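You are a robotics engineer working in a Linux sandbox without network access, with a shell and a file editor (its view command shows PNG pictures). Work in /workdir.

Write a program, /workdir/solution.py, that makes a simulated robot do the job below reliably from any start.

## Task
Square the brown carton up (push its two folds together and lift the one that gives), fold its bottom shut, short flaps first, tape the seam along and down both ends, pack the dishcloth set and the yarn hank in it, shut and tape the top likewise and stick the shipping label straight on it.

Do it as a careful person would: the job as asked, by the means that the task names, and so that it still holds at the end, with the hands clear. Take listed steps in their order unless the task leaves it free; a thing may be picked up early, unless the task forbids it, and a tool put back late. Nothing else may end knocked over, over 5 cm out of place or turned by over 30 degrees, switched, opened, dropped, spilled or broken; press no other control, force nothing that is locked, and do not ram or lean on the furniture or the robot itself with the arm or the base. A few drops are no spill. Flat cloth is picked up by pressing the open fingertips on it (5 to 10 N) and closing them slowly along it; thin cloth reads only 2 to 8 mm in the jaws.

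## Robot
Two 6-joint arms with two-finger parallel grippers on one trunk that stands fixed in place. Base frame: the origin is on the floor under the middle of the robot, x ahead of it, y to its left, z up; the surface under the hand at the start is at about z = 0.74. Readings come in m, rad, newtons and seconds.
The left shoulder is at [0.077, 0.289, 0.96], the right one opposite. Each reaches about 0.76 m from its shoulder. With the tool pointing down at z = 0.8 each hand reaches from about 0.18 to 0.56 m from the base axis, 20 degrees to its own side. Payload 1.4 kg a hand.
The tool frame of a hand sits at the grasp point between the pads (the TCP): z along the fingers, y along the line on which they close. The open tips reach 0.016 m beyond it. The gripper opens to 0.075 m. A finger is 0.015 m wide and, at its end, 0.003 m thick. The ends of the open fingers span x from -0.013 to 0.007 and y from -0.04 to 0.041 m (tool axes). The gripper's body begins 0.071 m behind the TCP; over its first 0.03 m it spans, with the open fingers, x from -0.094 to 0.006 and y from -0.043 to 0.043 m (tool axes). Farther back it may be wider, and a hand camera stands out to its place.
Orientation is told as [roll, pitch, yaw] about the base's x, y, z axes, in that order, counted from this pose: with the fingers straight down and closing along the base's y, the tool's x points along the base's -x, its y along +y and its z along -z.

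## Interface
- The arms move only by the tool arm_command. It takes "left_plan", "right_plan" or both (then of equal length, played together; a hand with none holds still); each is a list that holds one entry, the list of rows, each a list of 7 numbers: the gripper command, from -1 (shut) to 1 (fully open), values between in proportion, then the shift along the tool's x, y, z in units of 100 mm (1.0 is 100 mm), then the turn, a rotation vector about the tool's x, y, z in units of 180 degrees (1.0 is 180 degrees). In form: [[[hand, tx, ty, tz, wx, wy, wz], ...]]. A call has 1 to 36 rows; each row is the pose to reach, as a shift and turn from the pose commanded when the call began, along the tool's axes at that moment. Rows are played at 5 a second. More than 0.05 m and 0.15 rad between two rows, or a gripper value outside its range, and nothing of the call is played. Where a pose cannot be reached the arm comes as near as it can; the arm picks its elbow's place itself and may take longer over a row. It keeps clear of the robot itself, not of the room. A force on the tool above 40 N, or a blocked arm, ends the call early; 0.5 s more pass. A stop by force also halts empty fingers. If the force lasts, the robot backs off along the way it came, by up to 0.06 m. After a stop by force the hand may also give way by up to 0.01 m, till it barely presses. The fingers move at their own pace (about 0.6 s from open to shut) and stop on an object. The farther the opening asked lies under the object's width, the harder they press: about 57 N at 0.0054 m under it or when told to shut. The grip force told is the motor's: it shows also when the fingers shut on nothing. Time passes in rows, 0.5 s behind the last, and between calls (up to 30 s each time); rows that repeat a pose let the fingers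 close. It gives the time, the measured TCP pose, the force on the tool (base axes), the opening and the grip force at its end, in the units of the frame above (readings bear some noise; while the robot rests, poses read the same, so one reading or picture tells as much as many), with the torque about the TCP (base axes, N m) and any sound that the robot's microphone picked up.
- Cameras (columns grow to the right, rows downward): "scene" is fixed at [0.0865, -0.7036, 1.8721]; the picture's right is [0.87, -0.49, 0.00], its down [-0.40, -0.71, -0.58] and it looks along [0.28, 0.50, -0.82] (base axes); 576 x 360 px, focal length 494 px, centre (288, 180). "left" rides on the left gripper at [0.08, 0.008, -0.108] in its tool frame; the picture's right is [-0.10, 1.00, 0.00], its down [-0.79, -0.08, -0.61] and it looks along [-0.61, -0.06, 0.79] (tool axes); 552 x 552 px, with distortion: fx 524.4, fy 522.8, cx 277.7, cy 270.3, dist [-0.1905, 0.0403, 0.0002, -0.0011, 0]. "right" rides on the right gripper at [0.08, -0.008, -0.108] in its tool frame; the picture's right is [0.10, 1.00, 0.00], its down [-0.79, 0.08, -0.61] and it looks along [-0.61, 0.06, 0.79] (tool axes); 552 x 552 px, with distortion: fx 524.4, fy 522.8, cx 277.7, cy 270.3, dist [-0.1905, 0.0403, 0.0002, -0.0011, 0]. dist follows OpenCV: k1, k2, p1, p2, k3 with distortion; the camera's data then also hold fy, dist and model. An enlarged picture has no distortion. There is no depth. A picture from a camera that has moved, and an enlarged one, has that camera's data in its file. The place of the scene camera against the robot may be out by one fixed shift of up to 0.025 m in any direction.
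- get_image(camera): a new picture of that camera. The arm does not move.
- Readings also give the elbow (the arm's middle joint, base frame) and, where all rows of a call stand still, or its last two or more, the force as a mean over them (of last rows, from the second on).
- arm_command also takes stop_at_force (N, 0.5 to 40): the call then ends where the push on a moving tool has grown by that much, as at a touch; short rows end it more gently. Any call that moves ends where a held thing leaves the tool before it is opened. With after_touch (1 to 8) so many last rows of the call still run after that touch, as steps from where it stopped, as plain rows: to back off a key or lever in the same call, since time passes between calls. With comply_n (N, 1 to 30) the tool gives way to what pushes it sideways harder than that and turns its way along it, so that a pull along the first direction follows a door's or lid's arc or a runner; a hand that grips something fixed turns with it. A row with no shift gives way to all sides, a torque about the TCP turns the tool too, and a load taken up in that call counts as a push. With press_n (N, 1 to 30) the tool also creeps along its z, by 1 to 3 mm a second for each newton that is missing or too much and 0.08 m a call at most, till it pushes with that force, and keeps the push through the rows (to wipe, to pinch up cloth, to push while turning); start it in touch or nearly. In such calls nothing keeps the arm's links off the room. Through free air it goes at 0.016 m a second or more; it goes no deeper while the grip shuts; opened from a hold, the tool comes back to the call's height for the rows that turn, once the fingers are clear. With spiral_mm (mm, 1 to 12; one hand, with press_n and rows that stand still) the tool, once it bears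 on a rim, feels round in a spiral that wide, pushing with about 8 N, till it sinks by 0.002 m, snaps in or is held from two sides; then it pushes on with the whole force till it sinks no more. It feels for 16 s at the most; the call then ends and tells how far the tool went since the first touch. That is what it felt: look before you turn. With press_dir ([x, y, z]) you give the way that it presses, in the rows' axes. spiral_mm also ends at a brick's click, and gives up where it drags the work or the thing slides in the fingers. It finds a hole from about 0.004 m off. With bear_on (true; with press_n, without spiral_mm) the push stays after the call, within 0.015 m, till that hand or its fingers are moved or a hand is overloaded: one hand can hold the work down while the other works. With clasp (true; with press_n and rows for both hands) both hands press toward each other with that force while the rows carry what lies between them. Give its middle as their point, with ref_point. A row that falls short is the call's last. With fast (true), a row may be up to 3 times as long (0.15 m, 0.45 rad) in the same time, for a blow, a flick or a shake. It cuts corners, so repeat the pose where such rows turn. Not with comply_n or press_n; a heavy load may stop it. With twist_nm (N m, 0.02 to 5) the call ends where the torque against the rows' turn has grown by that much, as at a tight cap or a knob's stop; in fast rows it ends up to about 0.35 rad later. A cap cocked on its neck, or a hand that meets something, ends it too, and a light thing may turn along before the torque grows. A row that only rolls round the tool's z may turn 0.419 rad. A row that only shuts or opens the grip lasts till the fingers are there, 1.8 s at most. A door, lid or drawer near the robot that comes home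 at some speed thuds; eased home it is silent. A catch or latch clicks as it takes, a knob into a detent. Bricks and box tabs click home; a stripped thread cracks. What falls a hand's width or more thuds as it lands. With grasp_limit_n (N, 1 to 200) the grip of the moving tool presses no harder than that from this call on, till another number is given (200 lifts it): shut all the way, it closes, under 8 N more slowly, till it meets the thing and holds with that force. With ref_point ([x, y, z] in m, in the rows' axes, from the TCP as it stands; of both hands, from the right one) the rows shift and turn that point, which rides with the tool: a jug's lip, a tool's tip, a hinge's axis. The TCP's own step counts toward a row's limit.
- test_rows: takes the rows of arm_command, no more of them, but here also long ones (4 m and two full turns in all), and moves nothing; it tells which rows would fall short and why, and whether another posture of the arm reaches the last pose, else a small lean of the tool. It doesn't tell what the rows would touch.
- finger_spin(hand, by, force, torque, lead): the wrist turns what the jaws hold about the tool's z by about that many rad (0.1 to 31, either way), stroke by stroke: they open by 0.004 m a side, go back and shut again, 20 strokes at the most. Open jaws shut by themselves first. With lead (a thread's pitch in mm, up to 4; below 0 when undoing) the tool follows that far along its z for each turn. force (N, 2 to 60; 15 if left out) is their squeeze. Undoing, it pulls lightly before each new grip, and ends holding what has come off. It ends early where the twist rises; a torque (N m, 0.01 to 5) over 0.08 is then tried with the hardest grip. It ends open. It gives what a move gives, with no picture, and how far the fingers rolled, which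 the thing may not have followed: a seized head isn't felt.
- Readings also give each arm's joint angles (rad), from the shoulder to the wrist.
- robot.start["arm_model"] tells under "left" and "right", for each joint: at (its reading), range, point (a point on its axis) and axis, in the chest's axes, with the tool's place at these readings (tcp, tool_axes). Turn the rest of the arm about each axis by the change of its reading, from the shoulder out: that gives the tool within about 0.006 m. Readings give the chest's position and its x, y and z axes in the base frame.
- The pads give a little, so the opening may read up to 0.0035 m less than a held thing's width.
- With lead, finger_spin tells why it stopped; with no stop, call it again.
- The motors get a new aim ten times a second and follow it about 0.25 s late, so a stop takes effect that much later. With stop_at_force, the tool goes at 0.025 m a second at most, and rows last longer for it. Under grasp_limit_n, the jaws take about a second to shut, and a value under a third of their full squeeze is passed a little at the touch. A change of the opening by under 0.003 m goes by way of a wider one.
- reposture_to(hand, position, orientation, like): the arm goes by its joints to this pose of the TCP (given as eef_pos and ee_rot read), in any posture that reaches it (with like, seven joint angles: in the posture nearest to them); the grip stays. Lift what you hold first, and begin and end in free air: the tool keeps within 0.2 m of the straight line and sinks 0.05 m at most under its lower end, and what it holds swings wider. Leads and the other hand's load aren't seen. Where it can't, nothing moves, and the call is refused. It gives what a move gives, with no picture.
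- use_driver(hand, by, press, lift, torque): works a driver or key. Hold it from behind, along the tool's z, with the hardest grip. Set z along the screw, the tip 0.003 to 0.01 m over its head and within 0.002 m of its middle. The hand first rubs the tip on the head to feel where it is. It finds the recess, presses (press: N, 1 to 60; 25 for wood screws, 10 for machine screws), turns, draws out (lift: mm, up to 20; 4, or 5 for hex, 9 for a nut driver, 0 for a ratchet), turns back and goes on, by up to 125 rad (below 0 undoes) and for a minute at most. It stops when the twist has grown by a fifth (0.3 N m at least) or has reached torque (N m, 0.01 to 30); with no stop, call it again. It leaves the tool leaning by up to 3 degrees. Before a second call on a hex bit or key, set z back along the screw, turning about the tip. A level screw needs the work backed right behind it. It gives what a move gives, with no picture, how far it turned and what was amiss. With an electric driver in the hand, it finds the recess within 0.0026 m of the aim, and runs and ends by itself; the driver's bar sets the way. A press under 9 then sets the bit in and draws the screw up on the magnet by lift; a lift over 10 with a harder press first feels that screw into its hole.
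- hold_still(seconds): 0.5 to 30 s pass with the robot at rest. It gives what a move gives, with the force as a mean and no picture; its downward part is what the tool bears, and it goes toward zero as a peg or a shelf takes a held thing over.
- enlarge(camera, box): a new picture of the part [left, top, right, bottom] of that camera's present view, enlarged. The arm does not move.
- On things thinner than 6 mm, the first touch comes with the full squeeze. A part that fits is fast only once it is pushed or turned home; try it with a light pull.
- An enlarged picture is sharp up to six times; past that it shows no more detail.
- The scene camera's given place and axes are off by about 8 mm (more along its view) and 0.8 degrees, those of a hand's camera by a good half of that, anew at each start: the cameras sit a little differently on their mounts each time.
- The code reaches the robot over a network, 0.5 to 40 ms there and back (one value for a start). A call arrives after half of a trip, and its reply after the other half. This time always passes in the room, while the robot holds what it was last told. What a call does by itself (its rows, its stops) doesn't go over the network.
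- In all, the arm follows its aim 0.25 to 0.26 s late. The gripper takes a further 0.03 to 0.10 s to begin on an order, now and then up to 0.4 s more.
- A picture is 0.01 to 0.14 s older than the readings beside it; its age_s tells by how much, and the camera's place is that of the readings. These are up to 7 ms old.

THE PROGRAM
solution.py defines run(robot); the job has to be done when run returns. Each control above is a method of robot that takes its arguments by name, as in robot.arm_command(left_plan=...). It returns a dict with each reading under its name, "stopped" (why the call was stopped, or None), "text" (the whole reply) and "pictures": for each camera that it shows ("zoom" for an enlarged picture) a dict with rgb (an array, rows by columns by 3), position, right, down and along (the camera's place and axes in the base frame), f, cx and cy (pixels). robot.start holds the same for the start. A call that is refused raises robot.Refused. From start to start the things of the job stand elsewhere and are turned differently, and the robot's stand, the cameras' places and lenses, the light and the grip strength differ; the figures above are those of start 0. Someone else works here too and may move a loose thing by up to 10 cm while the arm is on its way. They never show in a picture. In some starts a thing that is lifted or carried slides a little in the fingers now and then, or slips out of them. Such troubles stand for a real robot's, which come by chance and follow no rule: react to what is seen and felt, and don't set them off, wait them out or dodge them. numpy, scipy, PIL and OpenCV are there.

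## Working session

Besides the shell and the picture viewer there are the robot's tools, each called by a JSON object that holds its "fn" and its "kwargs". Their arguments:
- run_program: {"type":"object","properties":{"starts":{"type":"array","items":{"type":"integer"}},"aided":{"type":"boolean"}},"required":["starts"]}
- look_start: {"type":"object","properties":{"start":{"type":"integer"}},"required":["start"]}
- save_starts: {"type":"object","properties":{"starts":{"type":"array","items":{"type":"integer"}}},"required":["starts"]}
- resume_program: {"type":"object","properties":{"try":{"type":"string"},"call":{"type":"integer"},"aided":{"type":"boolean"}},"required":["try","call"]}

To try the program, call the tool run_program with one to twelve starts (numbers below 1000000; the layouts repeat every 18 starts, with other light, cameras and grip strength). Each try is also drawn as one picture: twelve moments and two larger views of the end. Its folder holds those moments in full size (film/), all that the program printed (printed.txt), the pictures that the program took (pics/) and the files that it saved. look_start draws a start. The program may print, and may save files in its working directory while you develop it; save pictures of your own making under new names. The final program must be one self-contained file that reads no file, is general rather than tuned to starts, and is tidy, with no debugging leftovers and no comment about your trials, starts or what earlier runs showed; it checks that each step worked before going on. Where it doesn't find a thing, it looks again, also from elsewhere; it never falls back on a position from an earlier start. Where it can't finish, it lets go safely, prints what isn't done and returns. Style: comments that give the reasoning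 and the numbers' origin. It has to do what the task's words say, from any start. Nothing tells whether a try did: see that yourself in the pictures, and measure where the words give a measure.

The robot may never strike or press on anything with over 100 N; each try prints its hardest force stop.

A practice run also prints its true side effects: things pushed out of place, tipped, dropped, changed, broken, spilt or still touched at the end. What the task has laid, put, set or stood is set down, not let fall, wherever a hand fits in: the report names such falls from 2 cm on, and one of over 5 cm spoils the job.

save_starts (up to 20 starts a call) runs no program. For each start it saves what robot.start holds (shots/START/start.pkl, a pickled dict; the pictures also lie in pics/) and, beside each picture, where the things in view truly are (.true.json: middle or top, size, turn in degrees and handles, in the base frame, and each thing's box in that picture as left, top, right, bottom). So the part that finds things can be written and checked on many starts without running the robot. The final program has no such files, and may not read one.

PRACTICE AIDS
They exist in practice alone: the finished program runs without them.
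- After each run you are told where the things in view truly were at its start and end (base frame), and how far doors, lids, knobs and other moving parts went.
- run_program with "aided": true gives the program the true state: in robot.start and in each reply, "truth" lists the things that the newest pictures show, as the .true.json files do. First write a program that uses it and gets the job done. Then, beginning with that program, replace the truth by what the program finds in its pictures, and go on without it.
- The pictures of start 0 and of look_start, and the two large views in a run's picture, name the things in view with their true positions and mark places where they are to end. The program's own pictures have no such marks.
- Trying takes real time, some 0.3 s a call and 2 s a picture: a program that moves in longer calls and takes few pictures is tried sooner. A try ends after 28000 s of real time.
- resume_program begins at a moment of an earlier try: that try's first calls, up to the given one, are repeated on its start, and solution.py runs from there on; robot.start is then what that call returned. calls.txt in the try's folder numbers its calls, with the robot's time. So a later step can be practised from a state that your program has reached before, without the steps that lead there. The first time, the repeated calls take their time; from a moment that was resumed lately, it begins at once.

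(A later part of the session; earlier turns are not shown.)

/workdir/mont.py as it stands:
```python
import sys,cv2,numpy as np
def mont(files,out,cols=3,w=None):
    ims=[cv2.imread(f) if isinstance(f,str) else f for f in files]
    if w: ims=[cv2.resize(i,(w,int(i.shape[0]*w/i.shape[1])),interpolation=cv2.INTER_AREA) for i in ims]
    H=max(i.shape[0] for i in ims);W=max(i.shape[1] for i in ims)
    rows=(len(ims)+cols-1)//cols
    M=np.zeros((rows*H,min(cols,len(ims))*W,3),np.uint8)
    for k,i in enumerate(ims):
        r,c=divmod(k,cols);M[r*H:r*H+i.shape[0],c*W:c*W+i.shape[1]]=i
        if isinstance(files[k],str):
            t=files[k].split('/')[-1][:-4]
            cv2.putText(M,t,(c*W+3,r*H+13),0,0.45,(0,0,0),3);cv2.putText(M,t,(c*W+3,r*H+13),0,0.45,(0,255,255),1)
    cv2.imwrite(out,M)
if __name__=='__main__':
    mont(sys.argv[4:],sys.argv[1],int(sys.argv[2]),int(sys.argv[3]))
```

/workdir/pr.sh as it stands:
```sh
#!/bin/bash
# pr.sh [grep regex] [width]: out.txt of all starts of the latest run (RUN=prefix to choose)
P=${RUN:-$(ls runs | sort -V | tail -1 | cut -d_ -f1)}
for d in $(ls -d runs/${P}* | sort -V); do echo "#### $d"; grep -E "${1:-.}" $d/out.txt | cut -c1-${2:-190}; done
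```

{"fn": "run_program", "kwargs": {"starts": [36,37,41,42,43,44,46,49,51,52]}}

```text
start 36: the program ran to its end; ended at 1137 s after 504 calls; force stops 0; side effects: none; picture: runs/070_start36/film.png
truly, at the start (base frame, m): brown carton middle [0.488, -0.075, 0.742], turned -70.0 degrees; dishcloth set middle [0.402, 0.171, 0.765], turned -100.0 degrees; brown carton inside top [0.446, -0.09, 0.818], turned -70.0 degrees; yarn hank middle [0.6, 0.201, 0.766], turned -78.0 degrees; shipping label middle [0.603, -0.386, 0.815], turned -78.0 degrees; brown carton left bottom flap middle [0.396, -0.07, 0.748], turned to 0.0 degrees (shut 90.0, open 0.0); brown carton front bottom flap middle [0.404, -0.104, 0.742], turned to 0.0 degrees (shut 90.0, open 0.0); brown carton back bottom flap middle [0.454, -0.246, 0.751], turned to 0.0 degrees (shut 90.0, open 0.0); brown carton left wall middle [0.476, -0.042, 0.748], turned to 2.0 degrees (shut 90.0, open 0.0); brown carton back wall middle [0.538, -0.216, 0.751], turned to 178.0 degrees (shut 90.0, open 0.0); brown carton left top flap middle [0.556, -0.013, 0.748], turned to 0.0 degrees (shut 90.0, open 0.0); brown carton front top flap middle [0.571, -0.045, 0.742], turned to 0.0 degrees (shut 90.0, open 0.0); brown carton back top flap middle [0.622, -0.186, 0.751], turned to 0.0 degrees (shut 90.0, open 0.0)
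truly, at the end (base frame, m): brown carton middle [0.499, -0.06, 0.792], turned -119.0 degrees; dishcloth set middle [0.398, -0.005, 0.772], turned 61.0 degrees; shipping label middle [0.412, -0.012, 0.845], turned -28.0 degrees; brown carton back top flap middle [0.398, -0.003, 0.843], turned to 90.1 degrees (shut 90.0, open 0.0); brown carton left top flap middle [0.468, 0.042, 0.839], turned to 89.8 degrees (shut 90.0, open 0.0); brown carton right top flap middle [0.396, -0.086, 0.839], turned to 89.8 degrees (shut 90.0, open 0.0); brown carton back wall middle [0.365, 0.015, 0.792], turned to 90.2 degrees (shut 90.0, open 0.0); brown carton front top flap middle [0.466, -0.041, 0.843], turned to 90.1 degrees (shut 90.0, open 0.0); brown carton left wall middle [0.487, 0.075, 0.792], turned to 89.8 degrees (shut 90.0, open 0.0); brown carton right wall middle [0.377, -0.12, 0.792], turned to 89.8 degrees (shut 90.0, open 0.0)
truly, parts that move: brown carton left bottom flap turns from 90 (shut) to 0 (open) degrees: 0 at the start, 0 to 113.1 on the way, 89.7 at the end; brown carton front bottom flap turns from 90 (shut) to 0 (open) degrees: 0 at the start, -1.6 to 90.3 on the way, 90 at the end; brown carton back bottom flap turns from 90 (shut) to 0 (open) degrees: 0 at the start, 0 to 90.3 on the way, 90 at the end; brown carton left wall turns from 90 (shut) to 0 (open) degrees: 2 at the start, 2 to 135 on the way, 89.8 at the end; brown carton back wall turns from 90 (shut) to 0 (open) degrees: 178 at the start, 45 to 178 on the way, 90.2 at the end; brown carton left top flap turns from 90 (shut) to 0 (open) degrees: 0 at the start, -2.8 to 114.1 on the way, 89.8 at the end; brown carton front top flap turns from 90 (shut) to 0 (open) degrees: 0 at the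 start, -4 to 90.3 on the way, 90.1 at the end; brown carton back top flap turns from 90 (shut) to 0 (open) degrees: 0 at the start, -0.5 to 90.3 on the way, 90.1 at the end

start 37: the program ran to its end; ended at 857 s after 446 calls; force stops 0; side effects: none; picture: runs/070_start37/film.png
truly, at the start (base frame, m): brown carton middle [0.451, -0.059, 0.742], turned -63.0 degrees; dishcloth set middle [0.436, 0.224, 0.765], turned 95.0 degrees; brown carton inside top [0.411, -0.079, 0.818], turned -63.0 degrees; yarn hank middle [0.662, 0.212, 0.766], turned 168.0 degrees; shipping label middle [0.571, -0.477, 0.815], turned -57.0 degrees; brown carton front bottom flap middle [0.372, -0.1, 0.742], turned to 0.0 degrees (shut 90.0, open 0.0); brown carton back bottom flap middle [0.441, -0.233, 0.751], turned to 0.0 degrees (shut 90.0, open 0.0); brown carton left bottom flap middle [0.359, -0.067, 0.748], turned to 0.0 degrees (shut 90.0, open 0.0); brown carton right bottom flap middle [0.46, -0.262, 0.744], turned to -0.0 degrees (shut 90.0, open 0.0); brown carton back wall middle [0.52, -0.192, 0.751], turned to 178.0 degrees (shut 90.0, open 0.0); brown carton left wall middle [0.434, -0.028, 0.748], turned to 2.0 degrees (shut 90.0, open 0.0); brown carton right wall middle [0.536, -0.223, 0.744], turned to 2.0 degrees (shut 90.0, open 0.0); brown carton front top flap middle [0.53, -0.018, 0.742], turned to 0.0 degrees (shut 90.0, open 0.0); brown carton left top flap middle [0.51, 0.011, 0.748], turned to 0.0 degrees (shut 90.0, open 0.0); brown carton back top flap middle [0.598, -0.151, 0.751], turned to 0.0 degrees (shut 90.0, open 0.0); red tape gun middle [0.391, -0.496, 0.769], turned -82.0 degrees
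truly, at the end (base frame, m): brown carton middle [0.486, 0.055, 0.792], turned -87.0 degrees; dishcloth set middle [0.422, 0.352, 0.765], turned 178.0 degrees; yarn hank middle [0.502, 0.493, 0.766], turned -179.0 degrees; shipping label middle [0.571, -0.477, 0.815], turned -57.0 degrees; brown carton left wall middle [0.403, 0.163, 0.792], turned to 89.9 degrees (shut 90.0, open 0.0); brown carton left top flap middle [0.403, 0.162, 0.877], turned to 0.8 degrees (shut 90.0, open 0.0); brown carton left bottom flap middle [0.405, 0.124, 0.746], turned to 89.8 degrees (shut 90.0, open 0.0); brown carton front top flap middle [0.487, 0.055, 0.881], turned to -1.1 degrees (shut 90.0, open 0.0); brown carton front bottom flap middle [0.448, 0.053, 0.742], turned to 90.1 degrees (shut 90.0, open 0.0); brown carton back wall middle [0.333, 0.047, 0.792], turned to 90.1 degrees (shut 90.0, open 0.0); brown carton back top flap middle [0.333, 0.047, 0.881], turned to 0.8 degrees (shut 90.0, open 0.0); brown carton back bottom flap middle [0.371, 0.049, 0.742], turned to 90.1 degrees (shut 90.0, open 0.0); pattern card middle [0.838, 0.31, 0.88], turned -90.0 degrees; brown carton right top flap middle [0.415, -0.06, 0.877], turned to 1.4 degrees (shut 90.0, open 0.0); brown carton right wall middle [0.415, -0.061, 0.792], turned to 89.9 degrees (shut 90.0, open 0.0)
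truly, parts that move: brown carton front bottom flap turns from 90 (shut) to 0 (open) degrees: 0 at the start, -1.7 to 90.3 on the way, 90.1 at the end; brown carton back bottom flap turns from 90 (shut) to 0 (open) degrees: 0 at the start, 0 to 90.3 on the way, 90.1 at the end; brown carton left bottom flap turns from 90 (shut) to 0 (open) degrees: 0 at the start, 0 to 116.8 on the way, 89.8 at the end; brown carton right bottom flap turns from 90 (shut) to 0 (open) degrees: -0 at the start, -0 to 111 on the way, 89.8 at the end; brown carton back wall turns from 90 (shut) to 0 (open) degrees: 178 at the start, 45 to 178 on the way, 90.1 at the end; brown carton left wall turns from 90 (shut) to 0 (open) degrees: 2 at the start, 2 to 135 on the way, 89.9 at the end; brown carton right wall turns from 90 (shut) to 0 (open) degrees: 2 at the start, 2 to 135 on the way, 89.9 at the end; brown carton front top flap turns from 90 (shut) to 0 (open) degrees: 0 at the start, -1.1 to 3.9 on the way, -1.1 at the end
Setback: the gun has turned in the fingers
Setback: the fingers did not get hold of the dishcloth set
Setback: the fingers did not get hold of the dishcloth set
Setback: the fingers did not get hold of the dishcloth set
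Setback: the fingers did not get hold of the dishcloth set
Setback: the fingers did not get hold of the dishcloth set
Setback: the fingers did not get hold of the dishcloth set

start 41: the program ran to its end; ended at 1077 s after 494 calls; force stops 0; side effects: none; picture: runs/070_start41/film.png
truly, at the start (base frame, m): brown carton middle [0.413, 0.165, 0.742], turned -90.0 degrees; dishcloth set middle [0.332, 0.506, 0.765], turned -108.0 degrees; brown carton inside top [0.368, 0.165, 0.818], turned -90.0 degrees; yarn hank middle [0.62, 0.214, 0.766], turned 124.0 degrees; shipping label middle [0.538, -0.26, 0.815], turned -90.0 degrees; brown carton back bottom flap middle [0.324, 0.015, 0.751], turned to 0.0 degrees (shut 90.0, open 0.0); brown carton right bottom flap middle [0.328, -0.02, 0.744], turned to -0.0 degrees (shut 90.0, open 0.0); brown carton left bottom flap middle [0.328, 0.2, 0.748], turned to 0.0 degrees (shut 90.0, open 0.0); brown carton back wall middle [0.413, 0.015, 0.751], turned to 178.0 degrees (shut 90.0, open 0.0); brown carton right wall middle [0.413, -0.02, 0.744], turned to 2.0 degrees (shut 90.0, open 0.0); brown carton front bottom flap middle [0.324, 0.165, 0.742], turned to 0.0 degrees (shut 90.0, open 0.0); brown carton left wall middle [0.413, 0.2, 0.748], turned to 2.0 degrees (shut 90.0, open 0.0); brown carton back top flap middle [0.502, 0.015, 0.751], turned to 0.0 degrees (shut 90.0, open 0.0); brown carton right top flap middle [0.498, -0.02, 0.744], turned to -0.0 degrees (shut 90.0, open 0.0); brown carton left top flap middle [0.498, 0.2, 0.748], turned to 0.0 degrees (shut 90.0, open 0.0); brown carton front top flap middle [0.502, 0.165, 0.742], turned to 0.0 degrees (shut 90.0, open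 0.0)
truly, at the end (base frame, m): brown carton middle [0.497, -0.007, 0.792], turned -92.0 degrees; shipping label middle [0.402, 0.002, 0.845], turned -4.0 degrees; brown carton left top flap middle [0.423, 0.07, 0.839], turned to 89.9 degrees (shut 90.0, open 0.0); brown carton back top flap middle [0.381, -0.002, 0.843], turned to 90.2 degrees (shut 90.0, open 0.0); brown carton left wall middle [0.425, 0.108, 0.792], turned to 89.8 degrees (shut 90.0, open 0.0); brown carton front top flap middle [0.459, -0.005, 0.843], turned to 90.2 degrees (shut 90.0, open 0.0); brown carton back wall middle [0.343, -0.001, 0.792], turned to 90.2 degrees (shut 90.0, open 0.0); brown carton right top flap middle [0.417, -0.077, 0.839], turned to 89.9 degrees (shut 90.0, open 0.0); brown carton right wall middle [0.415, -0.115, 0.792], turned to 89.8 degrees (shut 90.0, open 0.0)
truly, parts that move: brown carton back bottom flap turns from 90 (shut) to 0 (open) degrees: 0 at the start, 0 to 90.3 on the way, 90 at the end; brown carton right bottom flap turns from 90 (shut) to 0 (open) degrees: -0 at the start, -0 to 112.1 on the way, 89.7 at the end; brown carton left bottom flap turns from 90 (shut) to 0 (open) degrees: 0 at the start, 0 to 117.1 on the way, 89.7 at the end; brown carton back wall turns from 90 (shut) to 0 (open) degrees: 178 at the start, 45 to 178 on the way, 90.2 at the end; brown carton right wall turns from 90 (shut) to 0 (open) degrees: 2 at the start, 2 to 135 on the way, 89.8 at the end; brown carton front bottom flap turns from 90 (shut) to 0 (open) degrees: 0 at the start, 0 to 90.3 on the way, 90 at the end; brown carton left wall turns from 90 (shut) to 0 (open) degrees: 2 at the start, 2 to 135 on the way, 89.8 at the end; brown carton back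 top flap turns from 90 (shut) to 0 (open) degrees: 0 at the start, -2.4 to 90.3 on the way, 90.2 at the end
Setback: stopped in row 20 (left hand): the held thing left the tool; the commanded pose is now the measured one

start 42: the program ran to its end; ended at 1154 s after 515 calls; force stops 1, the hardest at 40 N; side effects: none; picture: runs/070_start42/film.png
truly, at the start (base frame, m): brown carton middle [0.408, 0.019, 0.742], turned -84.0 degrees; dishcloth set middle [0.344, 0.26, 0.765], turned -115.0 degrees; brown carton inside top [0.364, 0.014, 0.818], turned -84.0 degrees; yarn hank middle [0.472, 0.362, 0.766], turned -97.0 degrees; shipping label middle [0.444, -0.37, 0.815], turned -82.0 degrees; brown carton back bottom flap middle [0.336, -0.139, 0.751], turned to 0.0 degrees (shut 90.0, open 0.0); brown carton front bottom flap middle [0.32, 0.01, 0.742], turned to 0.0 degrees (shut 90.0, open 0.0); brown carton right bottom flap middle [0.344, -0.174, 0.744], turned to -0.0 degrees (shut 90.0, open 0.0); brown carton back wall middle [0.424, -0.13, 0.751], turned to 178.0 degrees (shut 90.0, open 0.0); brown carton left bottom flap middle [0.32, 0.045, 0.748], turned to 0.0 degrees (shut 90.0, open 0.0); brown carton right wall middle [0.428, -0.165, 0.744], turned to 2.0 degrees (shut 90.0, open 0.0); brown carton left wall middle [0.405, 0.054, 0.748], turned to 2.0 degrees (shut 90.0, open 0.0); brown carton left top flap middle [0.489, 0.063, 0.748], turned to 0.0 degrees (shut 90.0, open 0.0); brown carton back top flap middle [0.513, -0.121, 0.751], turned to 0.0 degrees (shut 90.0, open 0.0); brown carton front top flap middle [0.497, 0.028, 0.742], turned to 0.0 degrees (shut 90.0, open 0.0); label feeder middle [0.47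, -0.367, 0.777], turned -82.0 degrees
truly, at the end (base frame, m): brown carton middle [0.496, -0.022, 0.792], turned -94.0 degrees; shipping label middle [0.396, -0.019, 0.845], turned -5.0 degrees; brown carton right top flap middle [0.414, -0.09, 0.839], turned to 89.8 degrees (shut 90.0, open 0.0); brown carton back top flap middle [0.381, -0.014, 0.843], turned to 90.1 degrees (shut 90.0, open 0.0); brown carton left top flap middle [0.425, 0.057, 0.839], turned to 89.8 degrees (shut 90.0, open 0.0); brown carton front top flap middle [0.458, -0.019, 0.843], turned to 90.1 degrees (shut 90.0, open 0.0); brown carton right wall middle [0.411, -0.128, 0.792], turned to 89.8 degrees (shut 90.0, open 0.0); brown carton back wall middle [0.343, -0.011, 0.792], turned to 90.2 degrees (shut 90.0, open 0.0); brown carton left wall middle [0.428, 0.095, 0.792], turned to 89.8 degrees (shut 90.0, open 0.0); label feeder middle [0.47, -0.367, 0.777], turned -82.0 degrees; red tape gun middle [0.288, -0.412, 0.769], turned -79.0 degrees
truly, parts that move: brown carton back bottom flap turns from 90 (shut) to 0 (open) degrees: 0 at the start, 0 to 90.3 on the way, 90 at the end; brown carton front bottom flap turns from 90 (shut) to 0 (open) degrees: 0 at the start, 0 to 90.3 on the way, 90 at the end; brown carton right bottom flap turns from 90 (shut) to 0 (open) degrees: -0 at the start, -0 to 110.4 on the way, 89.7 at the end; brown carton back wall turns from 90 (shut) to 0 (open) degrees: 178 at the start, 45 to 178 on the way, 90.2 at the end; brown carton left bottom flap turns from 90 (shut) to 0 (open) degrees: 0 at the start, 0 to 117.9 on the way, 89.7 at the end; brown carton right wall turns from 90 (shut) to 0 (open) degrees: 2 at the start, 2 to 135 on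 the way, 89.8 at the end; brown carton left wall turns from 90 (shut) to 0 (open) degrees: 2 at the start, 2 to 135 on the way, 89.8 at the end; brown carton left top flap turns from 90 (shut) to 0 (open) degrees: 0 at the start, 0 to 117.6 on the way, 89.8 at the end

start 43: the program ran to its end; ended at 1132 s after 511 calls; force stops 0; side effects: none; picture: runs/070_start43/film.png
truly, at the start (base frame, m): brown carton middle [0.452, 0.047, 0.742], turned -98.0 degrees; dishcloth set middle [0.335, 0.306, 0.765], turned 99.0 degrees; brown carton inside top [0.408, 0.053, 0.819], turned -98.0 degrees; yarn hank middle [0.547, 0.298, 0.766], turned -123.0 degrees; shipping label middle [0.554, -0.345, 0.815], turned -73.0 degrees; brown carton back bottom flap middle [0.343, -0.089, 0.751], turned to 0.0 degrees (shut 90.0, open 0.0); brown carton right bottom flap middle [0.342, -0.124, 0.744], turned to -0.0 degrees (shut 90.0, open 0.0); brown carton left bottom flap middle [0.373, 0.094, 0.749], turned to 0.0 degrees (shut 90.0, open 0.0); brown carton back wall middle [0.431, -0.101, 0.751], turned to 178.0 degrees (shut 90.0, open 0.0); brown carton right wall middle [0.426, -0.136, 0.744], turned to 2.0 degrees (shut 90.0, open 0.0); brown carton front bottom flap middle [0.365, 0.06, 0.742], turned to 0.0 degrees (shut 90.0, open 0.0); brown carton left wall middle [0.457, 0.082, 0.749], turned to 2.0 degrees (shut 90.0, open 0.0); brown carton back top flap middle [0.519, -0.114, 0.751], turned to 0.0 degrees (shut 90.0, open 0.0); brown carton right top flap middle [0.51, -0.148, 0.744], turned to -0.0 degrees (shut 90.0, open 0.0); brown carton left top flap middle [0.542, 0.07, 0.749], turned to 0.0 degrees (shut 90.0, open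 0.0); brown carton front top flap middle [0.54, 0.034, 0.742], turned to 0.0 degrees (shut 90.0, open 0.0)
truly, at the end (base frame, m): brown carton middle [0.498, -0.024, 0.792], turned -93.0 degrees; shipping label middle [0.402, -0.017, 0.845], turned -5.0 degrees; brown carton right top flap middle [0.416, -0.094, 0.839], turned to 89.8 degrees (shut 90.0, open 0.0); brown carton back top flap middle [0.382, -0.018, 0.843], turned to 90.2 degrees (shut 90.0, open 0.0); brown carton left top flap middle [0.425, 0.054, 0.839], turned to 89.8 degrees (shut 90.0, open 0.0); brown carton front top flap middle [0.46, -0.022, 0.843], turned to 90.1 degrees (shut 90.0, open 0.0); brown carton right wall middle [0.414, -0.132, 0.792], turned to 89.8 degrees (shut 90.0, open 0.0); brown carton left wall middle [0.428, 0.092, 0.792], turned to 89.8 degrees (shut 90.0, open 0.0); brown carton back wall middle [0.344, -0.016, 0.792], turned to 90.2 degrees (shut 90.0, open 0.0); red tape gun middle [0.411, -0.35, 0.769], turned -91.0 degrees
truly, parts that move: brown carton back bottom flap turns from 90 (shut) to 0 (open) degrees: 0 at the start, 0 to 90.3 on the way, 90 at the end; brown carton right bottom flap turns from 90 (shut) to 0 (open) degrees: -0 at the start, -0 to 107.9 on the way, 89.7 at the end; brown carton left bottom flap turns from 90 (shut) to 0 (open) degrees: 0 at the start, 0 to 115 on the way, 89.7 at the end; brown carton back wall turns from 90 (shut) to 0 (open) degrees: 178 at the start, 45 to 178 on the way, 90.2 at the end; brown carton right wall turns from 90 (shut) to 0 (open) degrees: 2 at the start, 2 to 135 on the way, 89.8 at the end; brown carton front bottom flap turns from 90 (shut) to 0 (open) degrees: 0 at the start, 0 to 90.3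 on the way, 90 at the end; brown carton left wall turns from 90 (shut) to 0 (open) degrees: 2 at the start, 2 to 135 on the way, 89.8 at the end; brown carton back top flap turns from 90 (shut) to 0 (open) degrees: 0 at the start, -2.4 to 90.3 on the way, 90.2 at the end

start 44: the program ran to its end; ended at 1129 s after 511 calls; force stops 1, the hardest at 40 N; side effects: none; picture: runs/070_start44/film.png
truly, at the start (base frame, m): brown carton middle [0.404, 0.012, 0.742], turned -95.0 degrees; dishcloth set middle [0.371, 0.301, 0.765], turned 106.0 degrees; brown carton inside top [0.359, 0.015, 0.818], turned -95.0 degrees; yarn hank middle [0.545, 0.319, 0.766], turned 142.0 degrees; shipping label middle [0.522, -0.42, 0.815], turned -108.0 degrees; brown carton back bottom flap middle [0.302, -0.13, 0.751], turned to 0.0 degrees (shut 90.0, open 0.0); brown carton back wall middle [0.39, -0.138, 0.751], turned to 178.0 degrees (shut 90.0, open 0.0); brown carton right bottom flap middle [0.303, -0.165, 0.744], turned to -0.0 degrees (shut 90.0, open 0.0); brown carton right wall middle [0.387, -0.173, 0.744], turned to 2.0 degrees (shut 90.0, open 0.0); brown carton front bottom flap middle [0.315, 0.019, 0.742], turned to 0.0 degrees (shut 90.0, open 0.0); brown carton left bottom flap middle [0.322, 0.054, 0.748], turned to 0.0 degrees (shut 90.0, open 0.0); brown carton back top flap middle [0.479, -0.146, 0.751], turned to 0.0 degrees (shut 90.0, open 0.0); brown carton left wall middle [0.407, 0.046, 0.748], turned to 2.0 degrees (shut 90.0, open 0.0); brown carton right top flap middle [0.472, -0.18, 0.744], turned to -0.0 degrees (shut 90.0, open 0.0); brown carton front top flap middle [0.492, 0.004, 0.742], turned to 0.0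 degrees (shut 90.0, open 0.0); brown carton left top flap middle [0.491, 0.039, 0.748], turned to 0.0 degrees (shut 90.0, open 0.0)
truly, at the end (base frame, m): brown carton middle [0.493, -0.057, 0.792], turned -119.0 degrees; dishcloth set middle [0.392, -0.001, 0.772], turned 61.0 degrees; shipping label middle [0.4, -0.008, 0.845], turned -29.0 degrees; brown carton back top flap middle [0.392, -0.001, 0.843], turned to 90.1 degrees (shut 90.0, open 0.0); brown carton left top flap middle [0.462, 0.045, 0.839], turned to 89.8 degrees (shut 90.0, open 0.0); brown carton right top flap middle [0.39, -0.084, 0.839], turned to 89.8 degrees (shut 90.0, open 0.0); brown carton back wall middle [0.359, 0.018, 0.792], turned to 90.1 degrees (shut 90.0, open 0.0); brown carton front top flap middle [0.46, -0.038, 0.843], turned to 90.1 degrees (shut 90.0, open 0.0); brown carton right wall middle [0.371, -0.117, 0.792], turned to 89.9 degrees (shut 90.0, open 0.0); brown carton left wall middle [0.48, 0.078, 0.792], turned to 89.9 degrees (shut 90.0, open 0.0); label feeder middle [0.547, -0.428, 0.777], turned -108.0 degrees; carton leaflet middle [0.732, -0.106, 0.873], turned -90.0 degrees; red tape gun middle [0.354, -0.497, 0.769], turned -85.0 degrees
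truly, parts that move: brown carton back bottom flap turns from 90 (shut) to 0 (open) degrees: 0 at the start, 0 to 90.3 on the way, 90 at the end; brown carton back wall turns from 90 (shut) to 0 (open) degrees: 178 at the start, 45 to 178 on the way, 90.1 at the end; brown carton right bottom flap turns from 90 (shut) to 0 (open) degrees: -0 at the start, -0 to 111.5 on the way, 89.7 at the end; brown carton right wall turns from 90 (shut) to 0 (open) degrees: 2 at the start, 2 to 135 on the way, 89.9 at the end; brown carton front bottom flap turns from 90 (shut) to 0 (open) degrees: 0 at the start, -1 to 90.3 on the way, 90 at the end; brown carton left bottom flap turns from 90 (shut) to 0 (open) degrees: 0 at the start, 0 to 116.2 on the way, 89.7 at the end; brown carton back top flap turns from 90 (shut) to 0 (open) degrees: 0 at the start, -2.1 to 90.3 on the way, 90.1 at the end; brown carton left wall turns from 90 (shut) to 0 (open) degrees: 2 at the start, 2 to 135 on the way, 89.9 at the end

start 46: the program ran to its end; ended at 1097 s after 497 calls; force stops 0; side effects: none; picture: runs/070_start46/film.png
truly, at the start (base frame, m): brown carton middle [0.413, -0.035, 0.742], turned -90.0 degrees; dishcloth set middle [0.346, 0.227, 0.765], turned -68.0 degrees; brown carton inside top [0.368, -0.035, 0.818], turned -90.0 degrees; yarn hank middle [0.506, 0.326, 0.766], turned -78.0 degrees; shipping label middle [0.538, -0.46, 0.815], turned -90.0 degrees; brown carton back bottom flap middle [0.324, -0.185, 0.751], turned to 0.0 degrees (shut 90.0, open 0.0); brown carton back wall middle [0.413, -0.185, 0.751], turned to 178.0 degrees (shut 90.0, open 0.0); brown carton right bottom flap middle [0.328, -0.22, 0.744], turned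 to -0.0 degrees (shut 90.0, open 0.0); brown carton right wall middle [0.413, -0.22, 0.744], turned to 2.0 degrees (shut 90.0, open 0.0); brown carton left bottom flap middle [0.328, 0.0, 0.748], turned to 0.0 degrees (shut 90.0, open 0.0); brown carton back top flap middle [0.502, -0.185, 0.751], turned to 0.0 degrees (shut 90.0, open 0.0); brown carton right top flap middle [0.498, -0.22, 0.744], turned to -0.0 degrees (shut 90.0, open 0.0); brown carton front bottom flap middle [0.324, -0.035, 0.742], turned to 0.0 degrees (shut 90.0, open 0.0); brown carton left wall middle [0.413, 0.0, 0.748], turned to 2.0 degrees (shut 90.0, open 0.0); brown carton front top flap middle [0.502, -0.035, 0.742], turned to 0.0 degrees (shut 90.0, open 0.0); brown carton left top flap middle [0.498, 0.0, 0.748], turned to 0.0 degrees (shut 90.0, open 0.0)
truly, at the end (base frame, m): brown carton middle [0.497, -0.022, 0.792], turned -92.0 degrees; shipping label middle [0.396, -0.023, 0.846], turned -4.0 degrees; brown carton left top flap middle [0.424, 0.055, 0.839], turned to 89.7 degrees (shut 90.0, open 0.0); brown carton back top flap middle [0.382, -0.017, 0.843], turned to 90.0 degrees (shut 90.0, open 0.0); brown carton left wall middle [0.425, 0.093, 0.792], turned to 89.8 degrees (shut 90.0, open 0.0); brown carton front top flap middle [0.459, -0.021, 0.843], turned to 89.5 degrees (shut 90.0, open 0.0); brown carton back wall middle [0.344, -0.016, 0.792], turned to 90.2 degrees (shut 90.0, open 0.0); brown carton right top flap middle [0.417, -0.093, 0.839], turned to 89.7 degrees (shut 90.0, open 0.0); brown carton right wall middle [0.415, -0.131, 0.792], turned to 89.8 degrees (shut 90.0, open 0.0)
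truly, parts that move: brown carton back bottom flap turns from 90 (shut) to 0 (open) degrees: 0 at the start, 0 to 90.3 on the way, 90 at the end; brown carton back wall turns from 90 (shut) to 0 (open) degrees: 178 at the start, 45 to 178 on the way, 90.2 at the end; brown carton right bottom flap turns from 90 (shut) to 0 (open) degrees: -0 at the start, -0 to 111 on the way, 89.7 at the end; brown carton right wall turns from 90 (shut) to 0 (open) degrees: 2 at the start, 2 to 135 on the way, 89.8 at the end; brown carton left bottom flap turns from 90 (shut) to 0 (open) degrees: 0 at the start, 0 to 115.3 on the way, 89.7 at the end; brown carton back top flap turns from 90 (shut) to 0 (open) degrees: 0 at the start, -2.7 to 90.3 on the way, 90 at the end; brown carton right top flap turns from 90 (shut) to 0 (open) degrees: -0 at the start, -0 to 113 on the way, 89.7 at the end; brown carton front bottom flap turns from 90 (shut) to 0 (open) degrees: 0 at the start, -0.5 to 90.3 on the way, 90 at the end

start 49: the program ran to its end; ended at 1151 s after 513 calls; force stops 0; side effects: none; picture: runs/070_start49/film.png
truly, at the start (base frame, m): brown carton middle [0.51, 0.138, 0.742], turned -80.0 degrees; dishcloth set middle [0.47, 0.448, 0.765], turned -109.0 degrees; brown carton inside top [0.466, 0.13, 0.818], turned -80.0 degrees; yarn hank middle [0.689, 0.369, 0.766], turned -112.0 degrees; shipping label middle [0.699, -0.285, 0.815], turned -94.0 degrees; brown carton back bottom flap middle [0.449, -0.025, 0.751], turned to 0.0 degrees (shut 90.0, open 0.0); brown carton right bottom flap middle [0.458, -0.059, 0.744], turned to -0.0 degrees (shut 90.0, open 0.0); brown carton front bottom flap middle [0.423, 0.123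, 0.742], turned to 0.0 degrees (shut 90.0, open 0.0); brown carton left bottom flap middle [0.42, 0.158, 0.748], turned to 0.0 degrees (shut 90.0, open 0.0); brown carton back wall middle [0.536, -0.009, 0.751], turned to 178.0 degrees (shut 90.0, open 0.0); brown carton left wall middle [0.504, 0.173, 0.748], turned to 2.0 degrees (shut 90.0, open 0.0); brown carton left top flap middle [0.588, 0.187, 0.748], turned to 0.0 degrees (shut 90.0, open 0.0); brown carton back top flap middle [0.624, 0.006, 0.751], turned to 0.0 degrees (shut 90.0, open 0.0); brown carton front top flap middle [0.598, 0.154, 0.742], turned to 0.0 degrees (shut 90.0, open 0.0)
truly, at the end (base frame, m): brown carton middle [0.512, -0.06, 0.792], turned -119.0 degrees; dishcloth set middle [0.405, -0.011, 0.772], turned 60.0 degrees; shipping label middle [0.42, -0.014, 0.845], turned -29.0 degrees; brown carton back top flap middle [0.41, -0.005, 0.843], turned to 90.1 degrees (shut 90.0, open 0.0); brown carton left top flap middle [0.48, 0.041, 0.839], turned to 89.8 degrees (shut 90.0, open 0.0); brown carton back wall middle [0.377, 0.014, 0.792], turned to 90.2 degrees (shut 90.0, open 0.0); brown carton front top flap middle [0.478, -0.042, 0.843], turned to 90.1 degrees (shut 90.0, open 0.0); brown carton left wall middle [0.498, 0.075, 0.792], turned to 89.8 degrees (shut 90.0, open 0.0); brown carton right top flap middle [0.409, -0.088, 0.839], turned to 89.8 degrees (shut 90.0, open 0.0); brown carton right wall middle [0.39, -0.121, 0.792], turned to 89.8 degrees (shut 90.0, open 0.0)
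truly, parts that move: brown carton back bottom flap turns from 90 (shut) to 0 (open) degrees: 0 at the start, 0 to 90.3 on the way, 90 at the end; brown carton right bottom flap turns from 90 (shut) to 0 (open) degrees: -0 at the start, -0 to 100.6 on the way, 89.7 at the end; brown carton front bottom flap turns from 90 (shut) to 0 (open) degrees: 0 at the start, 0 to 90.3 on the way, 90 at the end; brown carton left bottom flap turns from 90 (shut) to 0 (open) degrees: 0 at the start, 0 to 115.4 on the way, 89.7 at the end; brown carton back wall turns from 90 (shut) to 0 (open) degrees: 178 at the start, 45 to 178 on the way, 90.2 at the end; brown carton left wall turns from 90 (shut) to 0 (open) degrees: 2 at the start, 2 to 135 on the way, 89.8 at the end; brown carton left top flap turns from 90 (shut) to 0 (open) degrees: 0 at the start, 0 to 114.1 on the way, 89.8 at the end; brown carton back top flap turns from 90 (shut) to 0 (open) degrees: 0 at the start, -2.3 to 90.3 on the way, 90.1 at the end

start 51: the program ran to its end; ended at 1239 s after 570 calls; force stops 0; side effects: none; picture: runs/070_start51/film.png
truly, at the start (base frame, m): brown carton middle [0.454, 0.128, 0.742], turned -72.0 degrees; dishcloth set middle [0.473, 0.404, 0.765], turned 110.0 degrees; brown carton inside top [0.412, 0.114, 0.818], turned -72.0 degrees; yarn hank middle [0.633, 0.408, 0.766], turned -98.0 degrees; shipping label middle [0.705, -0.264, 0.815], turned -108.0 degrees; brown carton front bottom flap middle [0.37, 0.1, 0.742], turned to 0.0 degrees (shut 90.0, open 0.0); brown carton back bottom flap middle [0.417, -0.042, 0.751], turned to 0.0 degrees (shut 90.0, open 0.0); brown carton left bottom flap middle [0.363, 0.134, 0.748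], turned to 0.0 degrees (shut 90.0, open 0.0); brown carton right bottom flap middle [0.432, -0.075, 0.744], turned to -0.0 degrees (shut 90.0, open 0.0); brown carton left wall middle [0.443, 0.161, 0.748], turned to 2.0 degrees (shut 90.0, open 0.0); brown carton back wall middle [0.501, -0.015, 0.751], turned to 178.0 degrees (shut 90.0, open 0.0); brown carton left top flap middle [0.524, 0.188, 0.748], turned to 0.0 degrees (shut 90.0, open 0.0); brown carton front top flap middle [0.539, 0.156, 0.742], turned to 0.0 degrees (shut 90.0, open 0.0); brown carton back top flap middle [0.586, 0.013, 0.751], turned to 0.0 degrees (shut 90.0, open 0.0)
truly, at the end (base frame, m): brown carton middle [0.487, -0.045, 0.792], turned -118.0 degrees; dishcloth set middle [0.382, 0.004, 0.772], turned 62.0 degrees; shipping label middle [0.394, 0.008, 0.845], turned -27.0 degrees; brown carton left top flap middle [0.454, 0.056, 0.839], turned to 89.8 degrees (shut 90.0, open 0.0); brown carton back top flap middle [0.385, 0.009, 0.843], turned to 90.1 degrees (shut 90.0, open 0.0); brown carton back wall middle [0.351, 0.027, 0.792], turned to 90.5 degrees (shut 90.0, open 0.0); brown carton left wall middle [0.472, 0.089, 0.792], turned to 89.5 degrees (shut 90.0, open 0.0); brown carton front top flap middle [0.453, -0.027, 0.843], turned to 90.1 degrees (shut 90.0, open 0.0); brown carton right top flap middle [0.384, -0.074, 0.839], turned to 89.8 degrees (shut 90.0, open 0.0); brown carton right wall middle [0.365, -0.107, 0.792], turned to 89.5 degrees (shut 90.0, open 0.0); red tape gun middle [0.47, -0.347, 0.769], turned -63.0 degrees
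truly, parts that move: brown carton front bottom flap turns from 90 (shut) to 0 (open) degrees: 0 at the start, 0 to 90.3 on the way, 90 at the end; brown carton back bottom flap turns from 90 (shut) to 0 (open) degrees: 0 at the start, 0 to 90.3 on the way, 90 at the end; brown carton left bottom flap turns from 90 (shut) to 0 (open) degrees: 0 at the start, 0 to 113.9 on the way, 89.7 at the end; brown carton right bottom flap turns from 90 (shut) to 0 (open) degrees: -0 at the start, -0 to 109.3 on the way, 89.7 at the end; brown carton left wall turns from 90 (shut) to 0 (open) degrees: 2 at the start, 2 to 135 on the way, 89.5 at the end; brown carton back wall turns from 90 (shut) to 0 (open) degrees: 178 at the start, 45 to 178 on the way, 90.5 at the end; brown carton left top flap turns from 90 (shut) to 0 (open) degrees: 0 at the start, 0 to 114.6 on the way, 89.8 at the end; brown carton front top flap turns from 90 (shut) to 0 (open) degrees: 0 at the start, -3.3 to 90.3 on the way, 90.1 at the end
Setback: the near flap did not fold

start 52: the program ran to its end; ended at 1067 s after 496 calls; force stops 0; side effects: none; picture: runs/070_start52/film.png
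truly, at the start (base frame, m): brown carton middle [0.321, 0.073, 0.742], turned -84.0 degrees; dishcloth set middle [0.284, 0.302, 0.765], turned 119.0 degrees; brown carton inside top [0.277, 0.069, 0.818], turned -84.0 degrees; yarn hank middle [0.512, 0.186, 0.766], turned 114.0 degrees; shipping label middle [0.522, -0.317, 0.815], turned -94.0 degrees; brown carton back wall middle [0.337, -0.076, 0.751], turned to 178.0 degrees (shut 90.0, open 0.0); brown carton left wall middle [0.317, 0.108, 0.748], turned to 2.0 degrees (shut 90.0, open 0.0); brown carton left top flap middle [0.402, 0.117, 0.748], turned to 0.0 degrees (shut 90.0, open 0.0); brown carton back bottom flap middle [0.248, -0.085, 0.751], turned to 0.0 degrees (shut 90.0, open 0.0); brown carton back top flap middle [0.425, -0.066, 0.751], turned to 0.0 degrees (shut 90.0, open 0.0); brown carton front top flap middle [0.409, 0.083, 0.742], turned to 0.0 degrees (shut 90.0, open 0.0); brown carton left bottom flap middle [0.233, 0.099, 0.748], turned to 0.0 degrees (shut 90.0, open 0.0); brown carton front bottom flap middle [0.233, 0.064, 0.742], turned to 0.0 degrees (shut 90.0, open 0.0); label feeder middle [0.548, -0.318, 0.777], turned -94.0 degrees; red tape gun middle [0.346, -0.436, 0.769], turned -80.0 degrees; pattern card middle [0.738, 0.36, 0.88], turned -90.0 degrees
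truly, at the end (base frame, m): brown carton middle [0.497, -0.02, 0.792], turned -93.0 degrees; shipping label middle [0.399, -0.021, 0.845], turned -3.0 degrees; brown carton left top flap middle [0.425, 0.058, 0.839], turned to 89.9 degrees (shut 90.0, open 0.0); brown carton right top flap middle [0.416, -0.089, 0.839], turned to 89.9 degrees (shut 90.0, open 0.0); brown carton left wall middle [0.427, 0.097, 0.792], turned to 89.9 degrees (shut 90.0, open 0.0); brown carton right wall middle [0.413, -0.127, 0.792], turned to 89.9 degrees (shut 90.0, open 0.0); red tape gun middle [0.343, -0.435, 0.769], turned -80.0 degrees; brown carton back top flap middle [0.382, -0.013, 0.843], turned to 90.2 degrees (shut 90.0, open 0.0); label feeder middle [0.548, -0.318, 0.777], turned -94.0 degrees; brown carton front top flap middle [0.459, -0.017, 0.843], turned to 90.1 degrees (shut 90.0, open 0.0); brown carton back wall middle [0.343, -0.01, 0.792], turned to 90.1 degrees (shut 90.0, open 0.0)
truly, parts that move: brown carton back wall turns from 90 (shut) to 0 (open) degrees: 178 at the start, 45 to 178 on the way, 90.1 at the end; brown carton left wall turns from 90 (shut) to 0 (open) degrees: 2 at the start, 2 to 135 on the way, 89.9 at the end; brown carton left top flap turns from 90 (shut) to 0 (open) degrees: 0 at the start, -1.3 to 116 on the way, 89.9 at the end; brown carton back bottom flap turns from 90 (shut) to 0 (open) degrees: 0 at the start, 0 to 90.3 on the way, 90 at the end; brown carton back top flap turns from 90 (shut) to 0 (open) degrees: 0 at the start, -1.6 to 90.3 on the way, 90.2 at the end; brown carton front top flap turns from 90 (shut) to 0 (open) degrees: 0 at the start, -4 to 90.3 on the way, 90.1 at the end; brown carton left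 bottom flap turns from 90 (shut) to 0 (open) degrees: 0 at the start, 0 to 115.2 on the way, 89.7 at the end; brown carton front bottom flap turns from 90 (shut) to 0 (open) degrees: 0 at the start, 0 to 90.3 on the way, 90 at the end
```

```bash
cd /workdir; RUN=070 ./pr.sh 'SETBACK|stopped|\] label |FAILED|DONE' 150 | cut -c1-150; grep -E 'seam|dishcloth|inhand tape|cal ' runs/070_start37/out.txt | cut -c1-170 | head -40
```

```text
#### runs/070_start36
[504] label (-0.001, 0.003, 1.1) 0.9594 None T wall - b[-,-,-,-] t[-,-,-,-]
[504] == DONE t 1137.1 T wall - b[-,-,-,-] t[-,-,-,-]
#### runs/070_start37
[245] SETBACK tape:2328>lay:1965>off_seam:1960 the gun has turned in the fingers T wall - b[-,-,-,-] t[-,-,-,-]
[361] SETBACK pack:2344>pack:1480>take_item:1402>take:1399 the fingers did not get hold of the dishcloth set T wall - b[-,-,-,-] t[-,-,-,-]
[378] SETBACK pack:2344>pack:1480>take_item:1402>take:1399 the fingers did not get hold of the dishcloth set T wall - b[-,-,-,-] t[-,-,-,-]
[395] SETBACK pack:2344>pack:1480>take_item:1402>take:1399 the fingers did not get hold of the dishcloth set T wall - b[-,-,-,-] t[-,-,-,-]
[412] SETBACK pack:2344>pack:1480>take_item:1402>take:1399 the fingers did not get hold of the dishcloth set T wall - b[-,-,-,-] t[-,-,-,-]
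[429] SETBACK pack:2344>pack:1480>take_item:1402>take:1399 the fingers did not get hold of the dishcloth set T wall - b[-,-,-,-] t[-,-,-,-]
[446] SETBACK pack:2344>pack:1480>take_item:1402>take:1399 the fingers did not get hold of the dishcloth set T wall - b[-,-,-,-] t[-,-,-,-]
[446] == FAILED Setback('too many setbacks') T wall - b[-,-,-,-] t[-,-,-,-] 
#### runs/070_start41
[306] !! attempt:2193>pack:2344>pack:1483>travel:569>_run:410 stopped stopped in row 20 (left hand): the held thing left the tool; the commanded pose 
[306] SETBACK pack:2344>pack:1483>travel:569 stopped in row 20 (left hand): the held thing left the tool; the commanded pose is now the measured one T
[494] label (0.004, -0.002, -1.2) 0.9827 None T wall - b[-,-,-,-] t[-,-,-,-]
[494] == DONE t 1077.2 T wall - b[-,-,-,-] t[-,-,-,-]
#### runs/070_start42
[504] !! attempt:2193>press_label:2356>press_on:2117>_run:410 stopped stopped in row 3 (left hand): the force on the tool passed its limit at 40 N (th
[515] label (-0.003, 0.003, 0.0) 0.9737 None T wall - b[-,-,-,-] t[-,-,-,-]
[515] == DONE t 1154.3 T wall - b[-,-,-,-] t[-,-,-,-]
#### runs/070_start43
[511] label (-0.001, -0.001, -0.6) 0.9775 None T wall - b[-,-,-,-] t[-,-,-,-]
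[511] == DONE t 1131.8 T wall - b[-,-,-,-] t[-,-,-,-]
#### runs/070_start44
[500] !! attempt:2193>press_label:2356>press_on:2117>_run:410 stopped stopped in row 3 (left hand): the force on the tool passed its limit at 40 N (th
[511] label (-0.002, 0.008, 0.3) 0.9686 None T wall - b[-,-,-,-] t[-,-,-,-]
[511] == DONE t 1128.5 T wall - b[-,-,-,-] t[-,-,-,-]
#### runs/070_start46
[497] label (-0.006, 0.005, -0.1) 0.9615 None T wall - b[-,-,-,-] t[-,-,-,-]
[497] == DONE t 1096.5 T wall - b[-,-,-,-] t[-,-,-,-]
#### runs/070_start49
[513] label (-0.003, 0.006, 0.3) 0.9701 None T wall - b[-,-,-,-] t[-,-,-,-]
[513] == DONE t 1150.7 T wall - b[-,-,-,-] t[-,-,-,-]
#### runs/070_start51
[210] SETBACK fold_long_flaps:2315>fold_long_flaps:1827 the near flap did not fold T wall - b[-,-,-,-] t[-,-,-,-]
[570] label (0.001, 0.01, 0.9) 0.9829 None T wall - b[-,-,-,-] t[-,-,-,-]
[570] == DONE t 1239.1 T wall - b[-,-,-,-] t[-,-,-,-]
#### runs/070_start52
[496] label (-0.008, 0.002, -0.2) 0.9825 None T wall - b[-,-,-,-] t[-,-,-,-]
[496] == DONE t 1066.4 T wall - b[-,-,-,-] t[-,-,-,-]
[86] cal [ -1.   9.  11.  34.  30. -56.] [16. 11. -2.  4. 24. -5.] [  7. -12.   5.] [-2. -2.  4.] [ 3. -0.  1.] [-1. -5. -7.] [5. 6. 2.]
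[89] find dishcloth set scene None None
[91] find dishcloth set hand (0.431, 0.219, -85.1) None
[104] find dishcloth set hand (0.427, 0.223, -85.9) None
[105] reach dishcloth set [-0.001  0.003  0.001]
[106] take dishcloth set 0.0551 (0.427, 0.223, -85.9) None
[108] inhand dishcloth set 0.0551
[108] shift dishcloth set (0.427, 0.223, -85.9) (0.43, 0.4, 0.0) 0.1767
[110] inhand dishcloth set 0.0541
[169]  choose carry:1708 l [50.0, 63.0, -1.0] spare 0.18 gap 0.014 dishcloth set 0.4s
[242] inhand tape gun 0.0218
[245] seam -0.003 0.026 0.3592
[245] SETBACK tape:2328>lay:1965>off_seam:1960 the gun has turned in the fingers T wall - b[-,-,-,-] t[-,-,-,-]
[251] inhand tape gun 0.0218
[269] inhand tape gun 0.0218
[272] seam 0.001 -0.002 0.362
[291] inhand tape gun 0.0218
[317]  choose carry:1708 l [50.0, 63.0, 1.0] spare 0.40 gap 0.031 dishcloth set 0.6s
[332]  choose carry:1708 l [60.0, 57.0, -1.0] spare 0.19 gap 0.014 dishcloth set 0.4s
[346] == STEP 10 packing the dishcloth set t 734.0 cpu 66
[349] find dishcloth set hand (0.421, 0.392, -24.4) None
[351] find dishcloth set hand (0.413, 0.377, -23.5) None
[352] reach dishcloth set [-0.001  0.     0.028]
[355] find dishcloth set hand (0.415, 0.367, -30.3) None
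[356] reach dishcloth set [-0.001 -0.001  0.028]
[359] find dishcloth set hand (0.415, 0.368, -31.2) None
[360] reach dishcloth set [-0.001 -0.001  0.028]
[361] SETBACK pack:2344>pack:1480>take_item:1402>take:1399 the fingers did not get hold of the dishcloth set T wall - b[-,-,-,-] t[-,-,-,-]
[368] find dishcloth set hand (0.416, 0.37, -31.3) None
[369] reach dishcloth set [-0.001  0.     0.028]
[372] find dishcloth set hand (0.415, 0.369, -31.8) None
[373] reach dishcloth set [-0.001  0.     0.028]
[376] find dishcloth set hand (0.415, 0.368, -31.0) None
[377] reach dishcloth set [-0.001 -0.     0.028]
[378] SETBACK pack:2344>pack:1480>take_item:1402>take:1399 the fingers did not get hold of the dishcloth set T wall - b[-,-,-,-] t[-,-,-,-]
[385] find dishcloth set hand (0.415, 0.368, -30.9) None
[386] reach dishcloth set [-0.     0.001  0.028]
[389] find dishcloth set hand (0.415, 0.368, -31.4) None
[390] reach dishcloth set [-0.001  0.     0.028]
[393] find dishcloth set hand (0.415, 0.368, -31.5) None
```

```bash
cd /workdir && sed -n '/^\[300\]/,/^\[32[2-9]\] ==/p' runs/070_start41/out.txt | cut -c1-140 | head -20; R=runs/070_start37; rm -f v/a.png; python3 mont.py v/a.png 4 390 $R/dbg_089*.jpg $R/dbg_104*.jpg $R/dbg_349*.jpg $R/dbg_359*.jpg $R/dbg_245*.jpg $R/dbg_272_gun.jpg runs/070_start41/dbg_*_packed.jpg
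```

```text
(no output)
```

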